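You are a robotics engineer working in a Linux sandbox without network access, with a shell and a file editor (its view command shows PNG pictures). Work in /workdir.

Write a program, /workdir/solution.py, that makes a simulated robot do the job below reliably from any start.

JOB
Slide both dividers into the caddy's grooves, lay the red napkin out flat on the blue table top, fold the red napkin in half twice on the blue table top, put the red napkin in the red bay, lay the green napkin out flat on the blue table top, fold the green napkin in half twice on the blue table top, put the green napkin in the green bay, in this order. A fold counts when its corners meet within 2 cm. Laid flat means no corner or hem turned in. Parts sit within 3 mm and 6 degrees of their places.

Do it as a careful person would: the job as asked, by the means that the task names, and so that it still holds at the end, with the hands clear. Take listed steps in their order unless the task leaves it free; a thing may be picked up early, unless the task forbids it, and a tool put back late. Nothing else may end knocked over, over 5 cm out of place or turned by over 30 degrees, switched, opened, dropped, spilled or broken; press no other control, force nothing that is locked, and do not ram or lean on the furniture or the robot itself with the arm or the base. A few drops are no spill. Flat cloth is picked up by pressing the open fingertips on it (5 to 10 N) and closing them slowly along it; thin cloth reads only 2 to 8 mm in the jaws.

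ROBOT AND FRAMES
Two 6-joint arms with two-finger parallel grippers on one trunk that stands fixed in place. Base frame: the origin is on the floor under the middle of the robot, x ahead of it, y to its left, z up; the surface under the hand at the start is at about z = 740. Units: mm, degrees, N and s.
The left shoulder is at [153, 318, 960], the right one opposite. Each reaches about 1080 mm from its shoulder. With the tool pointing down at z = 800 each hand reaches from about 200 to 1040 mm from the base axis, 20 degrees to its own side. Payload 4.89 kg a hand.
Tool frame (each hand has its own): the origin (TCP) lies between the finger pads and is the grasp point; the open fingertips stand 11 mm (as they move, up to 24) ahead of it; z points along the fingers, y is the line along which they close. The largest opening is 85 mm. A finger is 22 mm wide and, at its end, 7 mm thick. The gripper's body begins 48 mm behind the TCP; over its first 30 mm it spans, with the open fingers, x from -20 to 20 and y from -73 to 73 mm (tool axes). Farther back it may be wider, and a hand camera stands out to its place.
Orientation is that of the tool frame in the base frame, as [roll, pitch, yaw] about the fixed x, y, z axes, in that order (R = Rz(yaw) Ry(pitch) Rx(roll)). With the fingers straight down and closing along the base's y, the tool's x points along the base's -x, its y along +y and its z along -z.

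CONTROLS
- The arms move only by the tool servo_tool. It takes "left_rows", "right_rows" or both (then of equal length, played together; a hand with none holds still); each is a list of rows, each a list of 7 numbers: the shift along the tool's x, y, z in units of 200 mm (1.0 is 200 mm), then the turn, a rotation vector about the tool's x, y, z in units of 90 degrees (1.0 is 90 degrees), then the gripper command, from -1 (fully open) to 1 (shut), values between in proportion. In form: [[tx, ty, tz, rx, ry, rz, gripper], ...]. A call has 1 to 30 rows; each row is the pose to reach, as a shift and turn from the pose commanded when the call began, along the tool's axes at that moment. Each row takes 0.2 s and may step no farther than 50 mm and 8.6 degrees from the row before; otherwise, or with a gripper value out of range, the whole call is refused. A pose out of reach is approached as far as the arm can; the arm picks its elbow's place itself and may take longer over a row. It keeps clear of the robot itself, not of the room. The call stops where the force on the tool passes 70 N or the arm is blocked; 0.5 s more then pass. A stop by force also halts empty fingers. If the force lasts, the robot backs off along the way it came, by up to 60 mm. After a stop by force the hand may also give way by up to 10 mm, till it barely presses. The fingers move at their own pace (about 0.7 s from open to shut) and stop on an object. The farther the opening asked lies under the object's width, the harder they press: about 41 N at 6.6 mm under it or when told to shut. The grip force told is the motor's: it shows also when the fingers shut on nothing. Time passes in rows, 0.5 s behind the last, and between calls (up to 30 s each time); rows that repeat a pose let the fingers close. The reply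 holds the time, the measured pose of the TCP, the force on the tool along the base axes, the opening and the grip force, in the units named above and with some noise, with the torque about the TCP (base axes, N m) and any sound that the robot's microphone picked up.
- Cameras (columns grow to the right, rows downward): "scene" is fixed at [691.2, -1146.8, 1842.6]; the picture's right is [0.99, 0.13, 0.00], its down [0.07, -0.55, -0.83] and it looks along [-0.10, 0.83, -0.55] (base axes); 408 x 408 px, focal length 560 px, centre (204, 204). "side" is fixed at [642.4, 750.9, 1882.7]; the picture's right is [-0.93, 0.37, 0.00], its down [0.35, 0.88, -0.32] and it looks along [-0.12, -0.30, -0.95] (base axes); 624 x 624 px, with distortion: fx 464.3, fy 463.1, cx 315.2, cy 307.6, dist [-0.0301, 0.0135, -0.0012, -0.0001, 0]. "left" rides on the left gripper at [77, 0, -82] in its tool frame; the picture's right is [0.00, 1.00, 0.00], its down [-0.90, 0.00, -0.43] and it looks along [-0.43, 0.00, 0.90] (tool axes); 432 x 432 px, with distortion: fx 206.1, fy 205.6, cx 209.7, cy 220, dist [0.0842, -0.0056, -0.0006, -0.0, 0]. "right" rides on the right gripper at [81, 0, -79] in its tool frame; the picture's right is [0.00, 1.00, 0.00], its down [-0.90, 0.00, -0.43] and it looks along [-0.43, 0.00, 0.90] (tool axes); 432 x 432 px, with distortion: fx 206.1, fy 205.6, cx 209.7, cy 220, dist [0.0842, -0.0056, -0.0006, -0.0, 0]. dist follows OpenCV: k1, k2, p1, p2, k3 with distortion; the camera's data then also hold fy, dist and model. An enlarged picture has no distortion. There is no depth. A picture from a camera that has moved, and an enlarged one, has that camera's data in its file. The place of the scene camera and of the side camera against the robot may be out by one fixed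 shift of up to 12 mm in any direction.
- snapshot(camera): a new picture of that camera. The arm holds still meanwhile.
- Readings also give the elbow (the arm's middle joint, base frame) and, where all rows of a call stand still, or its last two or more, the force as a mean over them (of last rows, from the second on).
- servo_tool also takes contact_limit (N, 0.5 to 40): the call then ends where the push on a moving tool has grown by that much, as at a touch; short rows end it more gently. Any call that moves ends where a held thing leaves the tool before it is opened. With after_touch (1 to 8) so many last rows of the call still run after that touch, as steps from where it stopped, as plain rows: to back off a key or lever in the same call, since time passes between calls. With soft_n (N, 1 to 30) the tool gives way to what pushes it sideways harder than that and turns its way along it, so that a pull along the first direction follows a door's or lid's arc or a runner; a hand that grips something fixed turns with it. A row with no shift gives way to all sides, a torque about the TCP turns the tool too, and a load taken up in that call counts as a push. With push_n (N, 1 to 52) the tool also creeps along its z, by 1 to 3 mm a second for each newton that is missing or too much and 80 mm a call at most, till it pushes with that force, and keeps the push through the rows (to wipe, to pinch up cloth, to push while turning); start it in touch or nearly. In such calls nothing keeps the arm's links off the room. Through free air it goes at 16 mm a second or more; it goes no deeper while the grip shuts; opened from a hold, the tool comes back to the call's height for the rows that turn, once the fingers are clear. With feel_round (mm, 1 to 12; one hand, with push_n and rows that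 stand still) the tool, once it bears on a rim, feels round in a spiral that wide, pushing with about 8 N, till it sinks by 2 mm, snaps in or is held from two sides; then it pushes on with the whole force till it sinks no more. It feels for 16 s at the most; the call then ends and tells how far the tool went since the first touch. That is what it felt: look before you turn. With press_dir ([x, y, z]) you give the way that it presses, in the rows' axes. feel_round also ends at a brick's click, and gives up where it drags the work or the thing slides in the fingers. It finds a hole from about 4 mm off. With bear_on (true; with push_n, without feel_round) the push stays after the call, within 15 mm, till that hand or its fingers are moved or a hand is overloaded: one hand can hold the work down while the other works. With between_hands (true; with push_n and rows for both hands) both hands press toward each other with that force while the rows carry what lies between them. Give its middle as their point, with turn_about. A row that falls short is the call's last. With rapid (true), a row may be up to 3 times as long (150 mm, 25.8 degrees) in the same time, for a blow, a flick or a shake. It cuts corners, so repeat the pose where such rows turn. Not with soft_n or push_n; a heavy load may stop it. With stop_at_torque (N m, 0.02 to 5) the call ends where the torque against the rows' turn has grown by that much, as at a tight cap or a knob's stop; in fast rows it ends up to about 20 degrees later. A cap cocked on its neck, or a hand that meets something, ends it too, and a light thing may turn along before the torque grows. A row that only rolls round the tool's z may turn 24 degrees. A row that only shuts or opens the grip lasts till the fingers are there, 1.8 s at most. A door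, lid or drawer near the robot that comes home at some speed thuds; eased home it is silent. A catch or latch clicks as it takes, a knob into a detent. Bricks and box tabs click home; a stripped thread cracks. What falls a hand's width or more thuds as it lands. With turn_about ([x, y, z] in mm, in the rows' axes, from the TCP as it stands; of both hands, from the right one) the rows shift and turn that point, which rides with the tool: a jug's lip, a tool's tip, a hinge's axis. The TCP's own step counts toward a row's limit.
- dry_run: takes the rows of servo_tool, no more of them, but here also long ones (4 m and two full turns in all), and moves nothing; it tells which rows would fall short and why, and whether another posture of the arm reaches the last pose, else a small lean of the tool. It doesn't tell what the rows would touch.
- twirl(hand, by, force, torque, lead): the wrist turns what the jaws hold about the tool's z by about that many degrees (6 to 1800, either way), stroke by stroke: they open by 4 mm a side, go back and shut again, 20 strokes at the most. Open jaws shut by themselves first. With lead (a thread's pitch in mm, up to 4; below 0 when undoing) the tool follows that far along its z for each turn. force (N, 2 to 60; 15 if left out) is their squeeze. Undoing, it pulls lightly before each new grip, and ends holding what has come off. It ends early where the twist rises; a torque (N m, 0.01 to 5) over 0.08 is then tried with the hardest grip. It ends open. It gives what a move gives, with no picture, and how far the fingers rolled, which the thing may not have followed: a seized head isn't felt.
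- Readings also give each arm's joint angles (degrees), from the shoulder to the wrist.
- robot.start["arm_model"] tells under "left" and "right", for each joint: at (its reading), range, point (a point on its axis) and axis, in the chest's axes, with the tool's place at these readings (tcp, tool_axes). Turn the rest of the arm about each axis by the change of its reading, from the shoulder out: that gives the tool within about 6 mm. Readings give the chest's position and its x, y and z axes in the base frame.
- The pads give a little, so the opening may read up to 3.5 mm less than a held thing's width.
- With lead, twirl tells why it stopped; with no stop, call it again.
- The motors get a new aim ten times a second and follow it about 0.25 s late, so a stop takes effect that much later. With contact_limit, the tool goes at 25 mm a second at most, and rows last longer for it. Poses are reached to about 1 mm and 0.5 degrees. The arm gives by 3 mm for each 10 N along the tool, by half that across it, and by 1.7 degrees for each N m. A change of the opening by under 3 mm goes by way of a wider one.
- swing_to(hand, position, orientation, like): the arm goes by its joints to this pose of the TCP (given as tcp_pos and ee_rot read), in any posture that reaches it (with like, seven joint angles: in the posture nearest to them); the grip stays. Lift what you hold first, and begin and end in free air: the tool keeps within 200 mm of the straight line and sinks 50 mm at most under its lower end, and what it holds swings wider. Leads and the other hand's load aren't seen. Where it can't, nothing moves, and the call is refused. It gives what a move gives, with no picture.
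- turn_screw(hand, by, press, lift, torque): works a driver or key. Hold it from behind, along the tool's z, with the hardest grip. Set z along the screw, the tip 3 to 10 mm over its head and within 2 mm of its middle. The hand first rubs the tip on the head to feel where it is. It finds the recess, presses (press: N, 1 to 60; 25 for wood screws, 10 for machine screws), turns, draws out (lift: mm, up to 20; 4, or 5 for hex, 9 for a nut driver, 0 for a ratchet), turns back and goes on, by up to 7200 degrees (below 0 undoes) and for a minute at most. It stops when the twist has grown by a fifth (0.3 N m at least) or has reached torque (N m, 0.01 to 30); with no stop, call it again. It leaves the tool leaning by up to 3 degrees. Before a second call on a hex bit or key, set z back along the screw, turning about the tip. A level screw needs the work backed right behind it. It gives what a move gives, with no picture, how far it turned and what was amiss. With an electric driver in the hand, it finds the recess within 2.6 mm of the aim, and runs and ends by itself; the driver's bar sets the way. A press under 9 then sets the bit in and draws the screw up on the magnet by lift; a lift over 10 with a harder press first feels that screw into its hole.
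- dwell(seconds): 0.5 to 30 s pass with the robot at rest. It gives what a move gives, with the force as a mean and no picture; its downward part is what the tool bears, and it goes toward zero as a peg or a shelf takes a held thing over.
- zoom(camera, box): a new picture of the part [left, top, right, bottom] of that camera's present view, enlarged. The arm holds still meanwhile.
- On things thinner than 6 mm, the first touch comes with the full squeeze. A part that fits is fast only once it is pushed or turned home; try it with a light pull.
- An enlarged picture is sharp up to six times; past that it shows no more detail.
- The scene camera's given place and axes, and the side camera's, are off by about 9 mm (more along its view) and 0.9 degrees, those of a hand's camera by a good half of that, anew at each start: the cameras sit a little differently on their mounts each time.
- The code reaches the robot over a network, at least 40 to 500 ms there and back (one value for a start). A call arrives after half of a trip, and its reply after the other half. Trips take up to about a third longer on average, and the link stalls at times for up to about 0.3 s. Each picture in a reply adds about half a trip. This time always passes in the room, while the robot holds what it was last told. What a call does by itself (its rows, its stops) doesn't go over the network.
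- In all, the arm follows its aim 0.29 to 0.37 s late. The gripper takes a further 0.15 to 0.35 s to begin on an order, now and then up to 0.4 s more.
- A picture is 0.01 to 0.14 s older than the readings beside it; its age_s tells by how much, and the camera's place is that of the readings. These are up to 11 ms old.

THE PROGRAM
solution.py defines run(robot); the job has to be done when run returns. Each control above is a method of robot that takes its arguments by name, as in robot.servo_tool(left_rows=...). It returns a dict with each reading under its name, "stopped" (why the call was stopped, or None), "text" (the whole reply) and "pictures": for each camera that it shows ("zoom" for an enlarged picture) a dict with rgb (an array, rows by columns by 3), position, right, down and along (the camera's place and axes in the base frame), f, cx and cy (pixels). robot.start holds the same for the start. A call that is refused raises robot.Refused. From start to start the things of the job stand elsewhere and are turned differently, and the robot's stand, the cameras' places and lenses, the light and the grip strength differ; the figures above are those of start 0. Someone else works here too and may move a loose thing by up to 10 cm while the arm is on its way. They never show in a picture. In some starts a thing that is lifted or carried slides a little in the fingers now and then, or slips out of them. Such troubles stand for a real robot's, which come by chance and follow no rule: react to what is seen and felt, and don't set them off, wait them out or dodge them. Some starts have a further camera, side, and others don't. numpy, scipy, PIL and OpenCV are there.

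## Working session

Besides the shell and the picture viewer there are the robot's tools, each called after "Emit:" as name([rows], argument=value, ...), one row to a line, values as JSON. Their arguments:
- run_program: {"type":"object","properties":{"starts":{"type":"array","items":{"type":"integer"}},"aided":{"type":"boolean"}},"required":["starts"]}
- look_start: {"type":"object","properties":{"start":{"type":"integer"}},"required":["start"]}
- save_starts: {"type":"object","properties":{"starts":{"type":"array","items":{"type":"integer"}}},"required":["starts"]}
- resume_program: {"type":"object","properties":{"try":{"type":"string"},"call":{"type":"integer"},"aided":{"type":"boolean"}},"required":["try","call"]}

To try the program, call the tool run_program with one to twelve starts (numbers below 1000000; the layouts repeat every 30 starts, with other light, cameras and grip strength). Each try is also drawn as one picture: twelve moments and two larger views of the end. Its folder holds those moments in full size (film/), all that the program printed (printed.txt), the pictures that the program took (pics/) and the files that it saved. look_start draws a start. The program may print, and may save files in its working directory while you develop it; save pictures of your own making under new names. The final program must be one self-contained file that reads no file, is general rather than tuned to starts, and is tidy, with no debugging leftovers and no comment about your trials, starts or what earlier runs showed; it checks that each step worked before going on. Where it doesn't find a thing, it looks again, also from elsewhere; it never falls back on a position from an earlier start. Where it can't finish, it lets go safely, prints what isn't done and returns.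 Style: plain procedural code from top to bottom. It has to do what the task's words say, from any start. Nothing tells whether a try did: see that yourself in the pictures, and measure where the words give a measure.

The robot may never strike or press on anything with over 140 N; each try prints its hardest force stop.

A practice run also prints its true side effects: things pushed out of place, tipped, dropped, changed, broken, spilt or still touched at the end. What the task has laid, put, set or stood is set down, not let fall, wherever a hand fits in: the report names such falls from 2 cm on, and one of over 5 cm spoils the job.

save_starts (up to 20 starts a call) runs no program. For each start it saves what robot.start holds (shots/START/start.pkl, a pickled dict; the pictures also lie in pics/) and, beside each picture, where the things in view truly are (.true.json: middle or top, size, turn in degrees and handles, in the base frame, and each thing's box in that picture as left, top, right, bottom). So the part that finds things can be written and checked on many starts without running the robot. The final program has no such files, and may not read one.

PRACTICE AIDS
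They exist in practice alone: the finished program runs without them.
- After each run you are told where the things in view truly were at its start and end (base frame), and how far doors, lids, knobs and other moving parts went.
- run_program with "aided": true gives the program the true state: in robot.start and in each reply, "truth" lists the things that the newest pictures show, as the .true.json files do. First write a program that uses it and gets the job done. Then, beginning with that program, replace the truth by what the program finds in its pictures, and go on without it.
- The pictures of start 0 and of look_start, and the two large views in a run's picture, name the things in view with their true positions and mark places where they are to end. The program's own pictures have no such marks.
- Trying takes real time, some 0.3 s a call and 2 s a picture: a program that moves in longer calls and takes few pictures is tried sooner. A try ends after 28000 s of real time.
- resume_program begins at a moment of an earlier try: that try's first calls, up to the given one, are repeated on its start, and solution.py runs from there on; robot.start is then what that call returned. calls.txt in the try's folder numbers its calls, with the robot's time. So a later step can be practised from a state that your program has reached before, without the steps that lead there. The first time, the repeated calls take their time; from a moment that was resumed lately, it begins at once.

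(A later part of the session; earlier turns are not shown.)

```bash
cd /workdir && cat src/h_napkin.py
```

```text
# ---------------------------------------------------------------- laying a napkin out

LANE = 365  # the napkins are laid out along this line, clear of the caddy
PATIENCE = 2800  # after so many seconds no new attempt at a napkin is begun


def find_napkin(colour):
    """Find a napkin on the table and look at it closely. Returns the view, or None."""
    for attempt in range(3):
        view = survey(attempt)
        view = view and cloth_view(view['picture'], colour, *world['table'], 2.0)
        if view:
            low, high = view['outline'].min(0), view['outline'].max(0)
            view = look('left', colour, (low + high) / 2, (high - low).max() + 80)
        if view:
            return view
    return None


def corner_spot(hand, corner, inset, yaw, least_lean=0):
    """A pinch across a corner's diagonal in which the inner finger stays this far from the tip."""
    point = corner['tip'] + inset * towards(corner['inward'])
    # A hand at the end of its reach leans so that both fingertips stay level.
    along = towards(yaw) @ unit(point - SHOULDER[hand][:2])
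    need = max(lean_needed(hand, vec(point, world['z'] + 10)), least_lean)
    lean = need / along * towards(yaw) if abs(along) > 0.75 else vec(0, 0)
    return spot(point + np.clip(lean / 2, -6, 6), wrist_yaw(hand, point, yaw), -towards(corner['inward']), lean)


def cramped(corner):
    """Whether a corner lies too near to the left shoulder for that hand to press steadily."""
    return norm(corner['tip'] + 45 * towards(corner['inward']) - SHOULDER['left'][:2]) < 425


def far_end(view, origin):
    """The corner of the napkin that is farthest from a point, with the lengths of its hems that lie free."""
    tip = view['outline'][np.argmax(norm(view['outline'] - origin))]
    for corner in find_corners(view):
        if norm(corner['tip'] - tip) < 25 and corner['score'] > 0.75:
            return dict(corner, hems=hem_lengths(view, corner))
    return dict(end_at(view, tip), hems=vec(0, 0))


def first_corner(view):
    """The corner that lies most freely, or else the point of the heap that is farthest from the robot."""
    corners = [dict(corner, hems=hem_lengths(view, corner)) for corner in find_corners(view) if corner['score'] > 0.74]
    return max([corner for corner in corners if corner['hems'].min() > 35 and not cramped(corner)],
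               key=lambda corner: min(corner['hems'].min(), 100) / 100 + trueness(view, corner, 35, 35) + corner['score'],
               default=far_end(view, SHOULDER['left'][:2]))


def draw_out(colour, corner):
    """Draw a corner out from under the folds of the heap. Returns it where it lies then, or None."""
    inward = towards(corner['inward'])
    start = corner['tip'] + 30 * inward
    end = np.clip(start - 70 * inward, world['table'][0] + (70, 330), world['table'][1] - 70)
    yaw = wrist_yaw('left', start, corner['inward'] + 90)
    shove(spot(start, yaw), [spot(end, yaw)], 4)
    view = look('left', colour, end + 60 * inward, 320)
    show('drawn', view)
    corners = [other for other in find_corners(view) if norm(other['tip'] - end + 30 * inward) < 25] if view else []
    return dict(corners[0], hems=hem_lengths(view, corners[0])) if corners else None


def first_hold(corner):
    """Where to take a corner: how far along its right and its left hem, and how much the fingers turn from its diagonal."""
    right, left = corner['hems']
    if max(right, left) > 88:
        return (58, 18, -45) if right > left + 15 else (16, 52, 45)
    return (62, 22, 0) if right > 50 else (40, 40, 0)


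def find_tail(colour, corner, shaken):
    """Trail the napkin from one corner after another until it lies at full length. Returns its far end, or None."""
    for attempt in range(3):
        along, inside, twist = first_hold(corner)
        length = norm(vec(NAPKIN - along, NAPKIN - inside)) - 21
        point = corner['tip'] + along * towards(corner['inward'] - 45) + inside * towards(corner['inward'] + 45)
        trace('note', f'g{along}/{inside}/{twist}')
        if not pinch({'left': spot(point, wrist_yaw('left', point, corner['inward'] + 90 + twist))}, 36, 2):
            return None
        view = trail('left', length, twist, shaken or attempt > 0) and look('right', colour, (500, 290), 360, 45)
        if not view:
            return None
        show('kite', view)
        corner = far_end(view, aim['left'][:2])
        found = norm(corner['tip'] - aim['left'][:2])
        trace('note', 'L%d' % found, corner['hems'].round())
        if found > 280 or attempt == 2:
            return dict(corner, gap=np.clip(found, 230, length) - 66, twist=twist)
        park('right')
        set_free('left', twist)
    return None


def find_apex(colour, tail):
    """Take the tail too and lay the napkin down as a triangle. Returns the corner at its top, or None."""
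    z, half = world['z'], tail['gap'] / 2
    if not pinch({'right': corner_spot('right', tail, 76, tail['inward'] - 90)}, 52):
        return None
    if not carry({'left': [to(by=(-15, -25, 100)), to((760, 310 + half), z + 260, tail['twist']), to((760, 330 + half))],
                  'right': [to(z=z + 100), to((760, 330 - half), z + 260, 0)]}, 35):
        return None
    for x, y, height in ((770, 330, 260), (770, 330, 228), (725, 330, 197), (500, 335, 150), (450, 340, 100), (400, 345, 20), (385, 345, 6)):
        if not carry({'left': [to((x, y + half), z + height)], 'right': [to((x, y - half), z + height)]}, 30):
            return None
    go('left', to(opening=30), to(by=(0, 0, 60)))
    view = look('left', colour, (505, 380), 360)
    show('triangle', view)
    if not view:
        return None
    top = view['outline'][np.argmax(view['outline'][:, 0])]
    apexes = [corner for corner in find_corners(view) if corner['score'] > 0.7 and corner['tip'][0] > top[0] - 35]
    apexes.sort(key=lambda apex: -apex['tip'][int(tail['twist'] > 0)])
    apexes += [corner for corner in [hem_corner(view, top)] if corner and corner['short'] < 8 and corner['skew'] < 0.3]
    apexes.append(dict(end_at(view, top), blunt=True))
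    trace('apexes', apexes)
    return next((apex for apex in apexes if 165 < norm(apex['tip'] - aim['right'][:2]) < 310), None)


def take_apex(apex):
    """Pinch the corner at the triangle's top. Where two layers lie there, a short pinch takes the upper one alone."""
    trace('note', 'blunt' if apex.get('blunt') else 'sharp')
    if norm(apex['tip'] - aim['right'][:2]) < 240:
        go('right', to(by=(0, 0, 4), lean=(15, 8)))
    if not apex.get('blunt'):
        spots = {'left': corner_spot('left', apex, 67, apex['inward'] + 90)}
        caught = pinch(spots, 42)
        if not caught or reading('left', 'gripper_width') < 2.45:
            return caught
        trace('note', 'double%s' % reading('left', 'gripper_width'))
        unpinch(spots, 48)
        go('left', to(by=(0, 0, 20)))
    return pinch({'left': corner_spot('left', apex, 75, apex['inward'] + 90)}, 30)


def hang_up(gap, x, turn):
    """Lift two corners and bring them side by side. The fingers end turned by this angle, away from each other."""
    between = aim['left'][:2] - aim['right'][:2]
    swing = wrap(90 - heading(between))
    pivot = 'left' if turn > 90 and swing > 0 else 'right'
    between = np.clip(norm(between), min(180, gap - 6), gap - 6) * towards(90 - swing / 2)
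    ways = {}
    for hand, side in HANDS.items():
        yaw = wrap(-side * turn, aim[hand][3] + swing - 90, 180)
        ways[hand] = [to(aim[pivot][:2] + side * between * (hand != pivot), world['z'] + 125, aim[hand][3] + swing / 2 * (turn > 90)),
                      to((x, LANE + side * gap / 2), world['z'] + 320, yaw, (0, 0))]
    return carry(ways, 35)


def lay_out(gap, far):
    """Hang the napkin from two corners and draw it over the table, so that these end at its far side or at its near side."""
    if far:
        turn, start = 45, 400
        way = (-45, 320, -25), (-40, 130, -25), (50, 90, -20), (245, 60, 0), (340, 50, 0), (390, 33, 0)
    else:
        turn, start = 135, 720
        way = (440, 320, 0), (435, 275, 0), (325, 225, 0), (175, 60, 0), (125, 33, 0)
    z, edge = world['z'], world['table'][0][0]
    outward = {hand: towards(side * turn) for hand, side in HANDS.items()}
    drag = {hand: [to((edge + ahead, LANE + side * gap / 2), z + height, lean=(lean, 0)) for ahead, height, lean in way]
            for hand, side in HANDS.items()}
    # The hands draw inward as they land, so that the tips that hang from the fingers fall outward.
    land = {hand: [to(), to(by=vec(-24 * out, -25)), to(), to(by=vec(24 * out, -3))] for hand, out in outward.items()}
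    if not (hang_up(gap, start, turn) and carry(drag, 30) and carry(land, 12)):
        return False
    smooth_out(outward, 58, 10 if far else -10)
    return True


def spread_out(colour, view, shaken):
    """Starting from one free corner, get hold of the opposite one, then of one beside that, and lay the napkin out."""
    corner = first_corner(view)
    trace('note', 'hems%s t%.2f/%.2f' % (corner['hems'].round(), trueness(view, corner, 30, 60), trueness(view, corner, 60, 30)))
    if corner['hems'].max() > 0 and max(trueness(view, corner, 30, 60), trueness(view, corner, 60, 30)) < 0.42:
        corner = draw_out(colour, corner)
    tail = corner and find_tail(colour, corner, shaken)
    apex = tail and find_apex(colour, tail)
    if tail and not apex and aim['left'][6] > 5:
        park('left')
        go('right', to(z=world['z'] + 160))
    return bool(apex) and take_apex(apex) and lay_out(196, far=True)


def hold_of(pair):
    """How the hands take a pair of corners, with a figure for how awkward that is."""
    hem = pair[0]['tip'] - pair[1]['tip']
    far = abs(wrap(heading(hem) - 90)) < 55
    swing = wrap(90 - heading(hem if far else -hem))
    corners, spots = dict(zip(HANDS, pair if far else pair[::-1])), {}
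    for hand, corner in corners.items():
        yaw = wrap(corner['inward'] + 90, -HANDS[hand] * (45 if far else 135) - swing - 90, 180)
        if abs(yaw - wrist_middle(hand, corner['tip'] + 67 * towards(corner['inward']))) > 170:
            yaw -= 180 * np.sign(yaw)
        # Where the left arm reaches over the right hand, that one leans out of its way.
        spots[hand] = corner_spot(hand, corner, 67, yaw, 16 if hand == 'right' and swing > 50 else 0)
    lean = lean_needed('right', vec(spots['right']['point'], world['z']))
    flaws = sum(corner['short'] / 15 + 0.4 * ('sharp' not in corner) + 3 * max(0, 0.7 - corner['true']) for corner in pair)
    return dict(spots=spots, far=far, swing=swing, gap=np.clip(norm(hem) - 92, 178, 202),
                possible=lean < (24 if spots['right']['lean'].any() else 5) and -100 < swing < 112,
                awkward=flaws + abs(norm(hem) - NAPKIN) / 20 + abs(swing) / 200 + lean / 40 + 0.5 * cramped(corners['left']) + 0.2 * far)


def lay_again(hold):
    """Take the spread napkin by two corners and lay it out anew."""
    trace('note', '%s%d/%.1f/lean%d' % ('FAR' if hold['far'] else 'NEAR', hold['swing'], hold['awkward'], norm(hold['spots']['right']['lean'])))
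    move({hand: [to(place['point'] + (0, 30 * HANDS[hand]), world['z'] + 200, place['yaw'])] for hand, place in hold['spots'].items()})
    return pinch(hold['spots'], 42) and lay_out(hold['gap'], hold['far'])


def uncurl(corner, lowest):
    """Take a corner that stands up and bend its crease the other way. Returns whether there was such a corner."""
    z, inward = world['z'], towards(corner['inward'])
    hinge = corner['tip'] + max(corner['short'], 12) * inward
    yaw = wrap(corner['inward'] - 90, -90, 180)
    go('left', to(hinge + 8 * inward, z + 70, yaw, (0, 0), 44), to(z=z + 35))
    settle('left', within=0.7)
    go('left', to(z=z + 3 - tip_rise(44)), step=8)
    go('left', to(hinge + inward, z + 3, opening=0), to(), to(), to(), step=2)
    caught = holds_cloth('left')
    trace('uncurl', '%s^%s' % (reading('left', 'gripper_width'), lowest))
    if caught:
        arc = [to(hinge + ahead * inward, z + height) for ahead, height in ((20, 32), (45, 42), (75, 25))]
        go('left', *arc, to(hinge + 85 * inward, z + lowest), to(), *arc[::-1], to(opening=24), to(), to(hinge - 15 * inward), step=10)
    go('left', to(z=z + 60))
    return caught


def iron_out(corner):
    """Hold the cloth with one fingertip and stroke a corner that is turned up outward with the other."""
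    inward = towards(corner['inward'])
    point = corner['tip'] + (30 + 2 * corner['short']) * inward
    place = spot(point, wrap(corner['inward'] - 90, -90, 180), -inward)
    if hover({'left': place}, 4):
        openings = np.arange(4, min(32 + 2 * corner['short'], 85), 3)
        go('left', *finger_path(place, [4], 1.5), step=4)
        go('left', *[dict(waypoint, lean=2 * -inward) for waypoint in finger_path(place, openings, 1)], to(), to())
        go('left', to(by=(0, 0, 40), lean=(0, 0)), step=15)
    trace('note', 'I')


def stroke_down(corner, height):
    """Come down on a corner that is turned under while moving inward, so that its tip falls outward."""
    z, inward = world['z'], towards(corner['inward'])
    top = corner['tip'] + (corner['short'] + 4) * inward
    go('left', to(top - 12 * inward, z + 70, wrap(corner['inward'], -90, 180), (0, 0), 6), to(z=z + height + 8))
    settle('left', within=0.7)
    go('left', to(top, z + height), to(top + 18 * inward, z + 0.75 * height), to(top + 40 * inward, z - 1), step=3)
    go('left', to(top + 5 * inward), to(by=(0, 0, 40)), step=8)
    trace('note', 'S')


def hem_height(view, corner):
    """How high the two hems lie just behind a corner that ends short."""
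    go('left', to(by=vec(90 * towards(wrap(corner['inward'] + 90, 90 if corner['tip'][0] > 600 else -90, 180)), 0)))
    pictures = view['picture'], photo('left', square(corner['tip'] + 30 * towards(corner['inward']), 140, world['z']))
    show('side', view)
    along, inside = np.mgrid[0:24, 3:12].reshape(2, -1, 1)
    return np.mean([height_of(pictures, corner['tip'] + (along + 1.6 * corner['short']) * towards(corner['inward'] + turn)
                              + inside * towards(corner['inward'] - turn)) for turn in (-45, 45)])


def tip_height(whole, view, corner):
    """How high a corner's tip stands, by how much farther it juts out in the slanting view of the whole napkin."""
    inward, camera = towards(corner['inward']), whole['picture']['position']
    slant = (camera[:2] - corner['tip']) @ inward / (camera[2] - world['z'])
    return ((view['outline'] @ inward).min() - (whole['outline'] @ inward).min()) / max(slant, 0.3)


def mend_corner(colour, whole, place, highest):
    """Turn a corner of the spread napkin out and down if need be. Returns whether it lies flat, and the whole view."""
    near, inward, ironed, bends = place['tip'], place['inward'], False, iter((8, 4, 2))
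    for attempt in range(4):
        view = whole and look('left', colour, near + 46 * towards(inward), 240, wrist_yaw('left', near, inward))
        corner = view and hem_corner(view, near)
        show('corner', view); trace('corner', corner)
        if not corner or corner['short'] > 42:
            return False, whole
        short, rise = corner['short'], tip_height(whole, view, corner)
        trace('note', '^%.0f' % rise)
        if attempt == 3 or (rise < highest and short < (11.5 if ironed else 7)):
            break
        if rise < 10 and short > 11.5 and hem_height(view, corner) > 4.9:
            stroke_down(corner, 9)
        elif rise < 10 and short > 7 and not ironed:
            iron_out(corner)
            ironed = True
        else:
            uncurl(corner, next(bends))
        whole = look('left', colour, whole['middle'], 400)
    return short < 11.5, whole


def mend_corners(colour, view):
    """See to all four corners of a spread napkin. Returns whether they lie flat, and a new view of it."""
    middle, all_flat = view['middle'], True
    # The far right corner ends on top of the folded napkin, where nothing holds it down.
    for place, highest in zip(box_corners(view, -45, 45, 135, -135), (12, 12, 4.5, 12)):
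        flat, view = mend_corner(colour, view, place, highest)
        all_flat &= flat
    return all_flat, look('left', colour, middle, 400)


def is_box(view, axis, sizes, over, under, fill=0.93):
    """Whether the napkin's outline fills a box of about these sizes."""
    view['box'] = box = fit_box(view, axis)
    trace('box', box, view['area'] * NAPKIN ** 2 / np.prod(box[2]))
    fits = ((box[2] < vec(sizes) + over) & (box[2] > vec(sizes) - under)).all()
    return fits and view['area'] * NAPKIN ** 2 > fill * np.prod(box[2])


def box_corners(view, *turns):
    """Corners of the box round a spread napkin, by the headings that lead inward from them."""
    middle, axis, sizes = view['box']
    return [dict(tip=middle - norm(sizes) / 2 * towards(axis + turn), inward=axis + turn) for turn in turns]


def is_smooth(view):
    """Whether the napkin lies open in the lane as a square without ridges."""
    square = is_box(view, 0, (NAPKIN, NAPKIN), 15, 12) and view['area'] > 0.96
    trace('note', 'r%d' % ((rumple(view) > 0.15).sum() / 100))
    middle, axis, _ = view['box']
    return square and (rumple(view) > 0.15).sum() < 4500 and abs(axis) < 15 and (abs(middle - (595, LANE)) < (85, 45)).all()


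def lay_flat(colour):
    """Lay a napkin out flat. Returns a view of it, or None."""
    again = 0
    for attempt in range(30):
        view = find_napkin(colour)
        show('heap' if not view or view['area'] < 0.7 else 'laid', view)
        if not view:
            return None
        if is_smooth(view):
            flat, view = mend_corners(colour, view)
            show('flat', view)
            if not view:
                continue
            if flat and is_smooth(view):
                return view
        if world['reply']['clock'] > PATIENCE:
            break
        holds = [hold for hold in map(hold_of, sound_pairs(view)) if hold['possible'] and view['area'] > 0.56]
        again = again + 1 if holds and again < 6 else 0
        if again:
            laid = lay_again(min(holds, key=lambda hold: hold['awkward']))
        else:
            laid = spread_out(colour, view, attempt > 0)
        if not laid:
            put_down()
    return None
```

```bash
cd /workdir && cat src/i_fold.py src/d_table.py
```

```text
# ---------------------------------------------------------------- folding and stowing

BENCH = 735  # along this line the left hand can lie low beside the table's edge


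def fold_once(colour, view):
    """Pinch the flat napkin up along its middle and lay it over. Returns a view of the strip, or None."""
    left, right = midline(view)
    axis = heading(left - right)
    left, right = left - 14 * towards(axis), right + 14 * towards(axis)
    trace('fold 1 at', left, right)
    if not pinch({'left': spot(left, axis - 180), 'right': spot(right, axis)}, 36, 1):
        return None
    gap, edge = norm(left - right), world['table'][0][0]
    if not carry(abreast(gap, ((left + right) / 2, 165, axis), ((edge - 30, LANE), 165, 90, -25, 0)), 25):
        return None
    state('hang 1')
    way = [((edge + ahead, LANE), height, 90, lean, 0)
           for ahead, height, lean in ((-20, 30, -25), (15, 18, -25), (185, 12, -25), (265, 12, -14), (285, 9, -12))]
    if not carry(abreast(gap, *way), 18):
        return None
    go_all(HANDS, to(opening=20, by=(0, 0, 4)), to(), to(by=(8, 0, 3)), to(by=(25, 0, 2)), to(by=(5, 0, 50)), step=8)
    park('right')
    view = look('left', colour, (edge + 230, LANE), 380)
    show('strip', view); state('strip')
    return view if view and is_box(view, 90, (NAPKIN + 6, NAPKIN / 2 + 5), 9, 14) else None


def release(hand):
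    """Open a leaning hand a little and draw it back along its fingers."""
    back = -told[hand][1][:, 2]
    go(hand, to(opening=16), to(), to(), to(by=30 * back), step=6)
    go(hand, to(by=40 * back), to(z=world['z'] + 130, lean=(0, 0)))


def clamp(point, least):
    """With the hand lying low beside the table, bring one finger up under the cloth's end and shut the other on it."""
    z, lean = world['z'], 60
    along, across = towards(lean - 90), towards(lean)

    def lower_tip_at(ahead, height, opening):
        x, height = vec(point[0] + ahead, z + height) + tip_rise(opening) * along + opening / 2 * across
        return to((x, point[1]), height, opening=opening)

    stopped = go('left', to(z=z + 170, opening=80), to(point - (50, 0), z + 150, 90, (0, 0)), to(z=z + 80, lean=(lean, 0)),
                 lower_tip_at(-70, -45, 80), lower_tip_at(-10, -45, 80))
    if not stopped:
        settle('left', within=1.0)
        stopped = go('left', lower_tip_at(0, -38, 80), lower_tip_at(0, 1, 50), step=6, contact_limit=12)
    state('lifted')
    if not stopped:
        tighten(['left'], go('left', to(), *[lower_tip_at(0, 1, opening) for opening in range(42, -1, -7)], to(), to(), to()))
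    state('clamped')
    trace('note', 's%s' % reading('left', 'gripper_width'))
    if not stopped and least < reading('left', 'gripper_width') < 14:
        return True
    go('left', to(opening=max(aim['left'][6], 40)), to(), to(), to(by=(-60, 0, 0)), step=8)
    go('left', to(z=z + 170, lean=(0, 0)))
    return False


def align_strip(colour, goal):
    """Shove the strip till it lies straight at the goal, one end over the table's edge. Returns a view of it, or None."""
    for attempt in range(5):
        view = look('left', colour, goal + (20, 0), 360)
        show('along', view); state('along')
        if not view or not is_box(view, 0, (NAPKIN - 30, NAPKIN / 2 + 8), (60, 20), (60, 20), 0.85):
            break
        middle, axis, sizes = view['box']
        middle, bent = middle + (sizes[0] - NAPKIN - 6) / 2 * towards(axis), (rumple(view) > 0.15).sum()
        trace('note', 'a%d r%d' % (axis, bent / 100), (middle - goal).round())
        if bent > 9000 and attempt < 2:
            end = middle + 105 * towards(axis)
            shove(spot(end, axis), [spot(vec(min(end[0] + 35, goal[0] + 135), end[1]), axis / 2)], 84)
        elif abs(axis) > 5 or (abs(middle - goal) > (8, 18)).any():
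            shove(spot(middle - 40 * towards(axis), axis - 90), [spot(goal - (40, 0), -90)], 84)
        else:
            return view
    return None


def hem_offset(view, ahead):
    """How far the strip's left hem lies from its middle line, at a place this far along it."""
    middle, axis, _ = view['box']
    offsets = view['outline'] - middle
    near = abs(offsets @ towards(axis) - ahead) < 20
    return np.percentile(offsets[near] @ towards(axis + 90), 75) - 3


def fold_twice(colour, view):
    """Slide the strip's end over the table's edge, take it there and lay it on the other end. Returns a view of the packet."""
    z, edge, inset = world['z'], world['table'][0][0], 58
    middle, axis, _ = view['box']
    goal = vec(edge + 127, BENCH + inset - NAPKIN / 4)
    way = (548, LANE + 20), (500, 490), goal + (18, -100), goal + (10, 0), goal
    shove(spot(middle, axis - 90), [spot(place, -90) for place in way], 84)
    for _ in range(3):
        view = align_strip(colour, goal)
        if not view:
            return None
        middle, axis, sizes = view['box']
        along, across = towards(axis), towards(axis + 90)
        corner = middle + (sizes[0] / 2 - 3) * along + hem_offset(view, 105) * across
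        point = middle + (hem_offset(view, -105) - inset) * across
        point += (edge - 7 - point[0]) / along[0] * along
        trace('turn', corner, point, axis, sizes)
        if not clamp(point, 1.3):
            continue
        # The upper layers go a little beyond the lower ones, since they fall back when laid in the bay.
        end = corner - (NAPKIN + 3.5 - (corner - point) @ along) * along - (inset - 3) * across
        way = [to(point + part * (end - point), z + rise, 90 + 2 * axis * part, (lean, 0))
               for part, rise, lean in ((0.06, 45, 55), (0.2, 90, 35), (0.45, 122, 5), (0.72, 105, -20), (0.92, 58, -35), (1, 22, -35))]
        if all(carry({'left': [waypoint]}, 15) for waypoint in way):
            release('left')
        else:
            go('left', to(opening=40), to(), to(z=z + 170, lean=(0, 0)))
        view = look('left', colour, corner - 75 * (along + across), 260)
        show('packet', view); state('packet')
        if view and is_packet(view, 0):
            return view
    return None


def is_packet(view, axis, fill=0.96):
    return is_box(view, axis, (NAPKIN / 2 + 5, NAPKIN / 2 + 5), 11, 11, fill)


def align_packet(colour, goal):
    """Shove the packet till its four corners jut out over the table's edge. Returns whether they do."""
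    for _ in range(3):
        view = look('left', colour, goal, 260)
        show('edge', view); state('shoved')
        if not view or not is_packet(view, 45, 0.85):
            break
        middle, axis, _ = view['box']
        trace('note', 'a%d' % axis, (middle - goal).round())
        if abs(axis - 45) < 8 and (abs(middle - goal) < (7, 10)).all():
            return True
        shove(spot(middle, axis + 135), [spot(goal, 180)], 64)
    return False


def lay_in_bay(colour, point, length):
    """Lift the clamped packet off the table and lay it in its bay. Returns whether it stayed in the hand till then."""
    z, inward = world['z'], towards(0)
    arc = [to(point + length * (1 - towards(pitch)[0]) * inward, z + length * towards(pitch)[1], lean=(90 - pitch) * inward)
           for pitch in (32, 48, 65)]
    turn = wrap(world['caddy'][3], -90, 180)
    far = bay_middle(world['caddy'], colour)[:2] + 110 * towards(turn - 45)
    way = [to(far - back * length * towards(turn - 45), z + 8 + max(height * length, 20), turn + 45, 30 * back * towards(turn - 45))
           for back, height in ((0, 1.35), (0, 1.35), (0, 1), (0.19, 0.9), (0.43, 0.7), (0.67, 0.45), (0.86, 0.24), (0.96, 0))]
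    if not (carry({'left': [*arc, to(point + length * inward, z + length + 70, lean=(0, 0))]}, 25)
            and carry({'left': [to((far[0], 330)), *way[:2]]}, 30) and carry({'left': way[2:]}, 15)):
        return False
    state('in')
    release('left')
    return True


def lies_in_bay(colour):
    """Look into a bay. Returns a view of the folded napkin in it, or None."""
    view = bay_view(photo_from_above('left', bay_middle(world['caddy'], colour)[:2], 260), colour)
    show('bay', None); state('bay')
    return view if view and is_box(view, wrap(world['caddy'][3], -90, 180), (NAPKIN / 2 + 5,) * 2, 22, 18, 0.93) else None


def pat_down(view):
    """Press the folded napkin's four corners flat in the bay."""
    corner, = box_corners(view, -45)
    go('left', to(corner['tip'] + 17 * towards(corner['inward']), world['z'] + 90, corner['inward'], opening=0))
    go('left', to(z=world['caddy'][2] + 25))
    go('left', to(z=world['caddy'][2]), step=4, contact_limit=5)
    go('left', to(), to(), to(by=(0, 0, 20)), step=8)
    go('left', to(z=world['z'] + 130))


def stow(colour, view):
    """Take the folded napkin by its four corners and lay it in its bay. Returns whether it lies there."""
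    point, diagonal, bite = vec(world['table'][0][0] - 7, BENCH), NAPKIN / 2 * np.sqrt(2), 30
    check_caddy()
    trace('caddy', world['caddy'])
    corner, = box_corners(view, -135)
    start, yaw = corner['tip'] + 89 * towards(corner['inward']), corner['inward'] + 180
    way = [spot(point + offset, 180) for offset in ((120, -20), (95, 0), (55, 0))]
    shove(spot(start, yaw), [spot(start - (50, 0), yaw), *way], 64)
    for _ in range(3):
        if not align_packet(colour, point + (diagonal / 2 - bite, 0)):
            break
        if clamp(point, 2.5):
            view = lay_in_bay(colour, point, diagonal - bite) and lies_in_bay(colour)
            if view:
                pat_down(view)
            return bool(view and lies_in_bay(colour))
    return False


def fish_out(colour):
    """If a napkin lies in or on the caddy, pinch it up and lay it on the table."""
    for shift in (0, 25, -25):
        view = caddy_view()
        tint = felt_colour(view['rgb'], colour)
        checks = ndimage.binary_opening((tint > 0.12) & (tint < 0.5) & view['seen'] & (beyond_caddy(view['places']) < 0), np.ones((3, 3)))
        checks &= ndimage.maximum_filter(view['rgb'][..., 2] > 0.75 * view['rgb'][..., 1], 5) & ndimage.maximum_filter(abs(tint) < 0.08, 13)
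        trace('note', 'fish%d' % checks.sum())
        if checks.sum() < 400:
            return
        middle = np.median(view['places'][checks], axis=0)
        bay = min((bay_middle(world['caddy'], other)[:2] for other in SIDE), key=lambda place: norm(place - middle))
        go('left', to(bay + np.clip(middle + shift - bay, -35, 35), world['z'] + 110, -90, opening=56))
        go('left', to(z=world['caddy'][2] - 1 - tip_rise(56)), step=5, contact_limit=6)
        go('left', *[to(z=aim['left'][2] + tip_rise(56) - tip_rise(opening), opening=opening) for opening in range(50, -1, -5)], to(), to())
        if holds_cloth('left'):
            go('left', to(z=world['z'] + 430), step=20)
        put_down()


def fold_and_stow(colour):
    """Lay a napkin out, fold it twice and put it in its bay, from the beginning again if a step fails."""
    for _ in range(4):
        view = lay_flat(colour)
        if not view and not find_napkin(colour):
            fish_out(colour)
        view = view and fold_once(colour, view)
        view = view and fold_twice(colour, view)
        if view and stow(colour, view):
            return True
        put_down()
        if view:
            fish_out(colour)
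    return False


# ---------------------------------------------------------------- the table

AREA = vec(250, -250), vec(1000, 950)  # what is searched in front of the robot


def warmth(view):
    """About 0 on the blue table, 0.2 on white cloth and 0.4 on wood, whatever the camera's colour cast."""
    red, green, blue = np.moveaxis(cv2.GaussianBlur(view['rgb'], (0, 0), 0.6) + 3, -1, 0)
    warm = (red - blue) / (red + blue) + 0.15 * np.clip((red - 240) / 15, 0, 1)
    lit = view['seen'] & (green > 0.4 * np.median(green[view['seen'] | ~view['seen'].any()])) & (green < 1.35 * blue)
    if not lit.any():
        return warm
    bluest = np.percentile(warm[lit], 10)
    return warm - np.median(warm[lit & (warm < bluest + 0.08)])


def on_table(places, margin=0):
    return ((places > world['table'][0] + margin) & (places < world['table'][1] - margin)).all(-1)


def park(hand):
    side = 1 if hand == 'left' else -1
    go(hand, to(z=max(aim[hand][2], world['z'] + 130), lean=(0, 0)))
    go(hand, to((440, 130 + 480 * side), world['z'] + 320, 0, (0, 0)))


def survey(attempt=0):
    """A top view of the whole table with the left camera. Notes its edges and the caddy, and returns it, or None."""
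    if aim['right'][1] > -300:
        park('right')
    place = vec(520, 350) + [(0, 0), (-30, -110), (-30, 110)][attempt % 3]
    go('left', to(z=max(aim['left'][2], world['z'] + 260)), to(place, world['z'] + 480, 0, (0, 0), 85))
    picture = photo('left')
    view = top_view(picture, *AREA, world['z'], 3.0)
    view['picture'] = picture
    view['bare'] = largest(ndimage.binary_opening((warmth(view) < 0.09) & view['seen'], iterations=2))
    if view['bare'].sum() * view['step'] ** 2 < 100000:
        return None
    world['table'] = np.percentile(view['places'][view['bare']], [0.1, 99.9], axis=0)
    caddy = spot_caddy(view)
    if 'caddy' not in world and caddy is not None:
        world['caddy'] = caddy
    return view


def find_bearings():
    """Measure the table, the caddy and both hand cameras."""
    world['z'] = 740.0
    for attempt in range(3):
        world.pop('caddy', None)
        if survey(attempt) is not None and 'caddy' in world and calibrate('left'):
            park('left')
            done = calibrate('right')
            park('right')
            if done and check_caddy():
                world['empty caddy'] = caddy_view()
                return True
    return False
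```

```bash
cd /workdir && cat src/c_caddy.py src/e_divider.py
```

```text
# ---------------------------------------------------------------- the caddy

SIDE = {'red': -1, 'green': 1}
FELT = vec(34.4, 217.7, 95.6)  # from the caddy's middle to a felt's near edge, far edge and side edges
WALL = 39                # height of the walls over the felt
GROOVE = 22.5            # from the caddy's middle to that of a groove


def felt_colour(rgb, colour):
    """About 1 on felt of this colour, about 0 on wood and on the table."""
    red, green, blue = np.moveaxis(cv2.GaussianBlur(rgb.astype(np.float32), (0, 0), 0.7) + 3, -1, 0)
    tint = (green * green - red * blue) / (green * green + red * blue)
    return (tint - np.median(tint[abs(tint) < 0.2])) * SIDE[colour] * 2


def felt_border(picture, colour, near):
    """Pixels on the border of the felt that lies about the point near."""
    strength = cv2.resize(felt_colour(picture['rgb'], colour), None, fx=3, fy=3, interpolation=cv2.INTER_CUBIC)
    within = np.zeros(strength.shape, np.uint8)
    cv2.fillPoly(within, [cv2.convexHull((project(picture, square(near[:2], 320, near[2])) * 3).astype(np.int32))], 1)
    level = 0.45
    for _ in range(2):
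        mask = largest(cv2.morphologyEx((strength > level) * within, cv2.MORPH_OPEN, np.ones((9, 9))))
        if mask.sum() < 5000:
            return np.zeros((0, 2))
        level = np.median(strength[mask]) * 0.5
    border = (outline(mask)[::6] + 0.5) / 3 - 0.5
    return border[((border > 3) & (border < len(picture['rgb']) - 4)).all(1)]


def beyond_edges(points, colour, caddy):
    """How far points lie beyond each of the four edges of a felt; caddy is x, y, z, heading."""
    along, points = towards(caddy[3]) * SIDE[colour], points - caddy[:2]
    ahead, aside = points @ along, cross(along, points)
    return np.stack([FELT[0] - ahead, ahead - FELT[1], aside - FELT[2], -aside - FELT[2]], -1)


def fit_felts(borders, caddy, free):
    """Fit the caddy to felt borders (picture, colour, pixels), and with free the camera's error too."""
    def beyond(values):
        return [beyond_edges(on_plane(corrected(picture, values[4:]), pixels, values[2]), colour, values)
                for picture, colour, pixels in borders]

    def misfit(changed):
        values[moving] = changed
        return np.vstack(beyond(values))[np.flatnonzero(clear), edge[clear]]

    values = vec(caddy, np.zeros(6))
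    moving = [0, 1, 3]
    for scale in (20, 8, 3, 1, 0.4):
        edge = np.vstack(beyond(values)).argmax(1)
        eyes = [np.tile(beyond_edges(picture['position'][:2], colour, values), (len(pixels), 1))
                for picture, colour, pixels in borders]
        clear = (edge == 0) | (np.vstack(eyes)[np.arange(len(edge)), edge] < 0)
        fit = optimize.least_squares(misfit, values[moving], loss='cauchy', f_scale=scale, max_nfev=20)
        values[moving] = fit.x
        if free:
            moving = [0, 1, 3, *range(4, 10)]
    return values, np.median(abs(fit.fun))


def bay_middle(caddy, colour):
    return vec(caddy[:2] + towards(caddy[3]) * SIDE[colour] * FELT[:2].mean(), caddy[2])


def caddy_shape(caddy, z, margin=0):
    """The corners of the caddy's outside at height z."""
    along, across = towards(caddy[3]) * (FELT[1] + 13 + margin), towards(caddy[3] + 90) * (FELT[2] + 13 + margin)
    return [vec(caddy[:2] + i * along + j * across, z) for i in (-1, 1) for j in (-1, 1)]


def beyond_caddy(points):
    """How far points lie outside the caddy."""
    along, points = towards(world['caddy'][3]), points - world['caddy'][:2]
    return np.maximum(abs(points @ along) - FELT[1], abs(cross(along, points)) - FELT[2]) - 13


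def felt_borders(picture, caddy):
    return [(picture, colour, felt_border(picture, colour, bay_middle(caddy, colour))) for colour in SIDE]


def spot_caddy(view):
    """The caddy's rough place from its two felts, or None."""
    middles = []
    for colour in SIDE:
        mask = (felt_colour(view['rgb'], colour) > 0.5) & view['seen']
        mask = largest(ndimage.binary_opening(mask, iterations=int(20 / view['step'])))
        if mask.sum() * view['step'] ** 2 < 8000:
            return None
        middles.append(view['places'][mask].mean(0))
    return vec((middles[0] + middles[1]) / 2, world['z'] + 6, heading(middles[1] - middles[0]))


def calibrate(hand):
    """Measure how the hand's camera sits on its mount, from views of the caddy with the hand turned and leaned."""
    caddy, side = world['caddy'], -1 if hand == 'left' else 1
    borders = []
    for yaw, lean, shift in ((0, (15, 0), 90), (-90, (0, 0), 60), (0, (0, 0), -100), (90, (0, 15), -120), (90, (0, 0), 110)):
        lean = vec(lean) * (1, side)
        middle = caddy[:2] + shift * towards(wrap(caddy[3], -90, 180)) + 50 * towards(yaw * side)
        place = vec(middle, caddy[2]) + leaning(lean).apply([0, 0, 270])
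        go(hand, to(place[:2], place[2], yaw * side, lean, 85))
        borders += felt_borders(photo(hand, square(caddy[:2], 380, caddy[2])), caddy)
    if sum(len(pixels) > 50 for _, _, pixels in borders) < 7:
        return False
    values, misfit = fit_felts(borders, caddy, free=True)
    if misfit > 0.5 or norm(values[4:7]) > 35:
        return False
    world['caddy'] = values[:4]
    world['error', hand] = world['error', hand] + values[4:]
    return True


def measure_caddy(hand):
    """The caddy's place as seen from where the hand is, or None if it is not made out."""
    caddy = world['caddy']
    borders = felt_borders(photo(hand, square(caddy[:2], 330, caddy[2])), caddy)
    if min(len(pixels) for _, _, pixels in borders) < 50:
        return None
    values, misfit = fit_felts(borders, caddy, free=False)
    return values[:4] if misfit < 0.8 else None


def caddy_shift(caddy):
    return norm(caddy[:2] - world['caddy'][:2]) + 2 * abs(caddy[3] - world['caddy'][3])


def check_caddy():
    """Measure the caddy with the left camera right above its middle. Returns whether it was made out."""
    for height in (190, 240, 300, 190):
        caddy = world['caddy']
        go('left', to(z=max(aim['left'][2], caddy[2] + 150)),
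           to(caddy[:2], caddy[2] + height, wrap(caddy[3] - 90, -160, 180), (0, 0), 85))
        caddy = measure_caddy('left')
        if caddy is not None:
            shift, world['caddy'] = caddy_shift(caddy), caddy
            if shift < 8:
                return True
    return False


def caddy_pixels(picture, margin):
    """Where the caddy shows in a picture."""
    mask = np.zeros(picture['rgb'].shape[:2], np.uint8)
    corners = [caddy_shape(world['caddy'], world['z'] + z, margin) for z in (0, 6 + WALL)]
    cv2.fillPoly(mask, [cv2.convexHull(project(picture, np.vstack(corners)).astype(np.int32))], 1)
    return mask


# ---------------------------------------------------------------- the dividers

LENGTH, THICK, TALL = 198, 10, 52
GRIP_DEPTH = 26  # of the fingertips under a divider's top


def wood_view(picture, low, high, step, lying=False):
    """A top view at the height of a divider's upper face, with how much each place looks like wood on the table."""
    view = top_view(picture, low, high, world['z'] + (THICK if lying else TALL), step)
    usable = view['seen'] & (cv2.remap(caddy_pixels(picture, 2), view['pixels'], None, cv2.INTER_NEAREST) == 0)
    usable &= on_table(on_plane(picture, view['pixels'], world['z']), 6)
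    if lying:
        dyed = ndimage.binary_opening(abs(felt_colour(view['rgb'], 'red')) > 0.3, np.ones((int(1 + 4 / step),) * 2)) & usable
        usable &= ~ndimage.maximum_filter(dyed, int(30 / step))
    wood = np.clip((warmth(view) - 0.05) / (0.19 if lying else 0.27), 0, 1) * usable
    return dict(view, wood=wood.astype(np.float32), usable=usable * 1.0, width=TALL if lying else THICK)


def spot_dividers(view, least=0.7):
    """Rough places of the dividers on the table, as x, y, heading."""
    half = int(LENGTH / 2 / view['step']) + 6
    offsets = np.dstack(np.mgrid[-half:half + 1, -half:half + 1]) * view['step']
    headings = np.arange(-180, 0, 2.0)
    scores = []
    for angle in headings:
        beside = abs(offsets @ towards(angle)) < LENGTH / 2
        aside = abs(offsets @ towards(angle + 90)) - view['width'] / 2
        core, flanks = beside & (aside < -1.5), beside & (aside > 17) & (aside < 25)
        kernel = core / core.sum() - 0.4 * flanks / flanks.sum()
        scores.append(cv2.filter2D(view['wood'], -1, kernel.astype(np.float32), borderType=cv2.BORDER_CONSTANT))
    best, turn = np.max(scores, 0), np.argmax(scores, 0)
    bars = []
    while best.max() > least and len(bars) < 3:
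        index = np.unravel_index(np.argmax(best), best.shape)
        bars.append(vec(view['places'][index], wrap(headings[turn[index]], -160, 180)))
        offset = view['places'] - bars[-1][:2]
        best[(abs(cross(towards(bars[-1][2]), offset)) < 25) & (norm(offset) < 120)] = 0
    return bars


def bar_score(view, bar, rim):
    """How well the outline of a divider's upper face at x, y, heading parts wood from table."""
    along, across = towards(bar[2]) * LENGTH / 2, towards(bar[2] + 90) * view['width'] / 2
    steps, score = np.linspace(-1, 1, 41)[:, None], 0
    for out, run in ((along, across * 0.6), (-along, across * 0.6), (across, along * 0.96), (-across, along * 0.96)):
        edge, depths = bar[:2] + out + steps * run, np.linspace(0.2, 1, 4)[:, None, None] * rim * unit(out)
        contrast = sample(view, view['wood'], edge - depths * min(1, 8 / rim)) - sample(view, view['wood'], edge + depths)
        score += (contrast * sample(view, view['usable'], edge + unit(out) * (rim + 2))).mean()
    return score / 4


def aim_at_divider(bar):
    """Hover over a divider and measure it until the hand is right above it. Returns its place and whether it lies."""
    for _ in range(5):
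        go('left', to(bar[:2], world['z'] + 220, bar[2], (0, 0), 85))
        picture = photo('left', square(bar[:2], 250, world['z'] + TALL))
        for lying, least in ((True, 0.8), (False, 0.7)):
            bars = spot_dividers(wood_view(picture, bar[:2] - 150, bar[:2] + 150, 2.0, lying), least)
            bars = [other for other in bars if norm(other[:2] - bar[:2]) < (35 if lying else 130)]
            if bars:
                break
        else:
            return None, False
        found = min(bars, key=lambda other: norm(other[:2] - bar[:2]))
        found[2] = wrap(found[2], bar[2] - 90, 180)
        view = wood_view(picture, found[:2] - 125, found[:2] + 125, 0.5, lying)
        for rim in (12, 5, 2.5):
            simplex = found + np.vstack([np.zeros(3), np.diag([1, 1, 0.4])]) * rim / 2
            found = optimize.minimize(lambda guess: -bar_score(view, guess, rim), found, method='Nelder-Mead',
                                      options=dict(initial_simplex=simplex, xatol=0.03, fatol=1e-4)).x
        if norm(found[:2] - bar[:2]) < 3 and abs(found[2] - bar[2]) < 2:
            return found, lying
        bar = vec(found[:2], wrap(found[2], -160, 180))
    return None, False


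def holds(hand, width):
    return abs(reading(hand, 'gripper_width') - width) < 4


def grasp_divider(bar):
    """Grip the standing divider at its middle and lift it. Returns its middle along the hand's heading, or None."""
    top = world['z'] + TALL
    go('left', to(bar[:2], top + 12, bar[2], opening=32))
    if not go('left', to(z=top - GRIP_DEPTH), step=5, contact_limit=8):
        settle('left', within=0.7)
        go('left', to(opening=0), to(), to())
        offset = (bar[:2] - measured_pose('left')[0][:2]) @ towards(bar[2])
        if holds('left', THICK) and not go('left', to(z=top + TALL + 14 - GRIP_DEPTH), step=25):
            return offset
    let_go('left')
    return None


def let_go(hand):
    """Open a hand round a divider and rise clear."""
    go(hand, to(opening=32), to(), to(), to(z=max(aim[hand][2], world['z'] + 150)))


def set_divider_down(hand, place, yaw):
    """Stand the held divider on the table."""
    go(hand, to(z=max(aim[hand][2], world['z'] + 2 * TALL + 14 - GRIP_DEPTH)), step=15)
    go(hand, to(place, yaw=yaw, lean=(0, 0)), to(z=world['z'] + TALL - GRIP_DEPTH + 25), step=30)
    if holds(hand, THICK):
        go(hand, to(z=world['z'] + TALL - GRIP_DEPTH - 12), step=4, contact_limit=12)
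    let_go(hand)


def stand_up(bar, place):
    """Take a divider that lies on its side, pass it to the right hand and stand it at a place on the table."""
    go('left', to(bar[:2] - 45 * towards(bar[2]), world['z'] + 25, bar[2], opening=75))
    settle('left', within=0.7)
    if not go('left', to(z=world['z'] + 1.5 - tip_rise(TALL)), step=5, contact_limit=8):
        go('left', to(opening=0), to(), to())
    if holds('left', TALL):
        go('left', to(z=world['z'] + 90), to((430, 280), world['z'] + 130, 0, (0, -45)), step=25)
    if holds('left', TALL):
        slant = np.sqrt(0.5)
        grip = aim['left'][:3] + (75, 7 * slant, 7 * slant)
        ready = grip + 70 * vec(0, -slant, slant)
        go('right', to(ready[:2] - (0, 120), ready[2] + 100, 180, (0, 45), 40), to(ready[:2], ready[2]))
        if holds('left', TALL) and not go('right', to(grip[:2], grip[2]), step=5, contact_limit=8):
            go('right', to(opening=0), to(), to())
        if holds('right', THICK):
            go('left', to(opening=80), to(), to(), to(by=(0, 70, 70)), to(by=(0, 150, 60), lean=(0, 0)))
            set_divider_down('right', place - (0, 30), 90)
        else:
            go('right', to(opening=40), to(), to(ready[:2], ready[2]))
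        park('right')
    if holds('left', TALL):
        go('left', to(bar[:2] - 45 * towards(bar[2]), world['z'] + 90, bar[2], (0, 0)), to(z=world['z'] + 25), step=25)
        go('left', to(z=world['z'] - 5), step=4, contact_limit=6)
    go('left', to(opening=80), to(), to(), to(z=max(aim['left'][2], world['z'] + 150)))


def groove(colour):
    """The middle of the groove beside a bay and the hand's heading along it."""
    caddy = world['caddy']
    return vec(caddy[:2] + towards(caddy[3]) * SIDE[colour] * GROOVE, wrap(caddy[3] - 90, -160, 180))


def slide_in(colour, offset):
    """Lower the held divider into a groove, feeling for it. Returns whether it went in."""
    seated = world['caddy'][2] + TALL - GRIP_DEPTH
    place = groove(colour)
    middle = place[:2] - offset * towards(place[2])
    if go('left', to(middle, seated + TALL + 14, place[2]), step=30):
        return False
    caddy = measure_caddy('left')
    trace('held check', caddy)
    if caddy is not None and caddy_shift(caddy) > 12:
        return False
    go('left', to(z=seated + WALL + 6), step=25)
    settle('left')
    free = vec(reading('left', 'ft_torque')[:2])
    stopped = go('left', to(z=seated + WALL - 7), step=3, contact_limit=4)
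    twist = norm(vec(reading('left', 'ft_torque')[:2]) - free)
    trace('probe', bool(stopped), twist, reading('left', 'force'), aim['left'][2] - seated)
    if not holds('left', THICK):
        return False
    if stopped or twist > 0.12:
        spiral = [to(middle + 1.3 * turn * towards(360 * turn)) for turn in np.linspace(0.25, 2, 15)]
        go('left', to(by=(0, 0, -1.5)), *spiral, to(middle))
    go('left', to(z=seated - 6), step=5, contact_limit=6)
    trace('down', aim['left'][2] - seated, reading('left', 'force'), reading('left', 'ft_torque'))
    return holds('left', THICK) and aim['left'][2] < seated + 11


def divider_sits(colour):
    """Press on the divider's top with the shut fingers; it must stand at the height of one that is home."""
    place, top = groove(colour), world['caddy'][2] + TALL
    home = False
    for shift in (0, 70, -70, 0):
        go('left', to(z=max(aim['left'][2], top + 45)), to(place[:2] + shift * towards(place[2]), top + 45, place[2], opening=0))
        go('left', to(z=top + (35 if shift else 20)))
        touched = go('left', to(z=top - 6), step=4, contact_limit=14 if shift else 8)
        trace('sits', colour, shift, bool(touched), aim['left'][2] - top)
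        home = bool(touched) and not shift and abs(aim['left'][2] - top) < 2.5
        if home or not (touched or shift):
            break
    go('left', to(z=top + 120))
    return home


def caddy_view():
    """A top view of the caddy and its surroundings at the height of its walls, with how bright the wood in it is."""
    caddy = world['caddy']
    go('left', to(z=max(aim['left'][2], caddy[2] + 150)), to(caddy[:2] + (0, 30), caddy[2] + 290, -90, (0, 0), 85))
    picture = photo('left')
    view = top_view(picture, caddy[:2] - (300, 170), caddy[:2] + 300, caddy[2] + WALL, 2.0)
    view['seen'] &= (view['pixels'][..., 1] < picture['fingers'] - 8) & on_table(view['places'], -20)
    wooden = (warmth(view) > 0.15) & (abs(felt_colour(view['rgb'], 'red')) < 0.25)
    view['wood'] = view['rgb'][..., 1] / np.median(view['rgb'][..., 1][view['seen']]) * wooden * view['seen']
    return view


def off_caddy(bar):
    """How far a divider is from the caddy."""
    return beyond_caddy(bar[:2] + np.outer(np.linspace(-0.5, 0.5, 21), LENGTH * towards(bar[2]))).min()


def dividers_on_table(picture):
    """Rough places of the dividers that lie or stand on the table."""
    lying = spot_dividers(wood_view(picture, *AREA, 3.0, True), 0.8)
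    standing = [bar for bar in spot_dividers(wood_view(picture, *AREA, 3.0))
                if all(norm(bar[:2] - other[:2]) > 40 for other in lying)]
    return [bar for bar in lying + standing if off_caddy(bar) > 0]


def stray_divider(home):
    """A divider that rests in or on the caddy but is not home. Returns its place and whether it lies."""
    view, empty = caddy_view(), world['empty caddy']
    before = ndimage.maximum_filter(empty['wood'] * (beyond_caddy(view['places']) < 10), 3)
    new = (view['wood'] > 1.1 * before) & empty['seen']
    for colour in home:
        offset = view['places'] - groove(colour)[:2]
        new &= (abs(cross(towards(groove(colour)[2]), offset)) > 10) | (norm(offset) > 105)
    wood = ndimage.binary_opening(new, np.ones((2, 2))).astype(np.float32)
    for lying in (True, False):
        for bar in spot_dividers(dict(view, wood=wood, width=TALL if lying else THICK), 0.55):
            if off_caddy(bar) < 20:
                return bar, lying
    return None, False


def free_spot(view):
    """Where a divider can be stood on the table, across the robot's front."""
    room = ndimage.distance_transform_edt(view['bare']) * view['step']
    return max((vec(x, y) for x in range(480, 610, 20) for y in (300, 325, 350)),
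               key=lambda place: sample(view, room, place + np.outer(np.linspace(-100, 100, 9), (0, 1))).min())


def clear_stray(bar, lying, place):
    """Feel for a stray divider's top, lift it off the caddy and set it down at a place on the table."""
    width, depth, floor = (TALL, 11, world['z'] + 1.5) if lying else (THICK, GRIP_DEPTH, world['z'] + 8)
    for shift in (0, -65, 65):
        point = bar[:2] + shift * towards(bar[2])
        go('left', to(z=max(aim['left'][2], world['z'] + 130)), to(point, world['z'] + 115, bar[2], (0, 0), 0))
        go('left', to(z=floor), step=4, contact_limit=3)
        top = aim['left'][2]
        trace('tap', top)
        if top < world['z'] + (THICK - 3 if lying else TALL - 3):
            continue
        go('left', to(z=world['z'] + 115), to(opening=width + 22), to(), to(z=top + 15))
        go('left', to(z=max(top - depth, floor) - tip_rise(width)), step=4, contact_limit=6)
        go('left', to(opening=0), to(), to())
        trace('stray', bar, lying, top, aim['left'][2], reading('left', 'gripper_width'))
        if holds('left', width) and not go('left', to(z=world['z'] + 115), step=6, contact_limit=12):
            go('left', to(place + (0, shift), yaw=-90), to(z=world['z'] + 75), step=30)
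            if holds('left', width):
                go('left', to(z=world['z'] - tip_rise(width)), step=4, contact_limit=10)
            go('left', to(opening=width + 22), to(), to(), to(z=world['z'] + 150))
            return
        go('left', to(opening=width + 22), to(), to())
    go('left', to(z=world['z'] + 130))


def fit_divider(colour, home):
    """Take a divider from the table and slide it into the groove beside a bay."""
    puzzled = False
    for attempt in range(12):
        view = survey(attempt) if check_caddy() else None
        trace('caddy', world['caddy'])
        if not view:
            continue
        bars = dividers_on_table(view['picture'])
        bar, lying = stray_divider(home) if puzzled or len(bars) + len(home) < 2 else (None, False)
        if bar is not None:
            clear_stray(bar, lying, free_spot(view))
            continue
        if not bars:
            continue
        bar, lying = aim_at_divider(min(bars, key=lambda other: other[0]))
        puzzled = bar is None
        trace('divider', bar, lying)
        if lying:
            stand_up(bar, free_spot(view))
            continue
        offset = None if bar is None else grasp_divider(bar)
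        if offset is None:
            continue
        if not slide_in(colour, offset) and holds('left', THICK):
            set_divider_down('left', bar[:2], bar[2])
            continue
        go('left', to(opening=24), to(), to())
        if off_caddy(vec(aim['left'][:2], aim['left'][3])) < -60 and divider_sits(colour):
            return True
    return False
```

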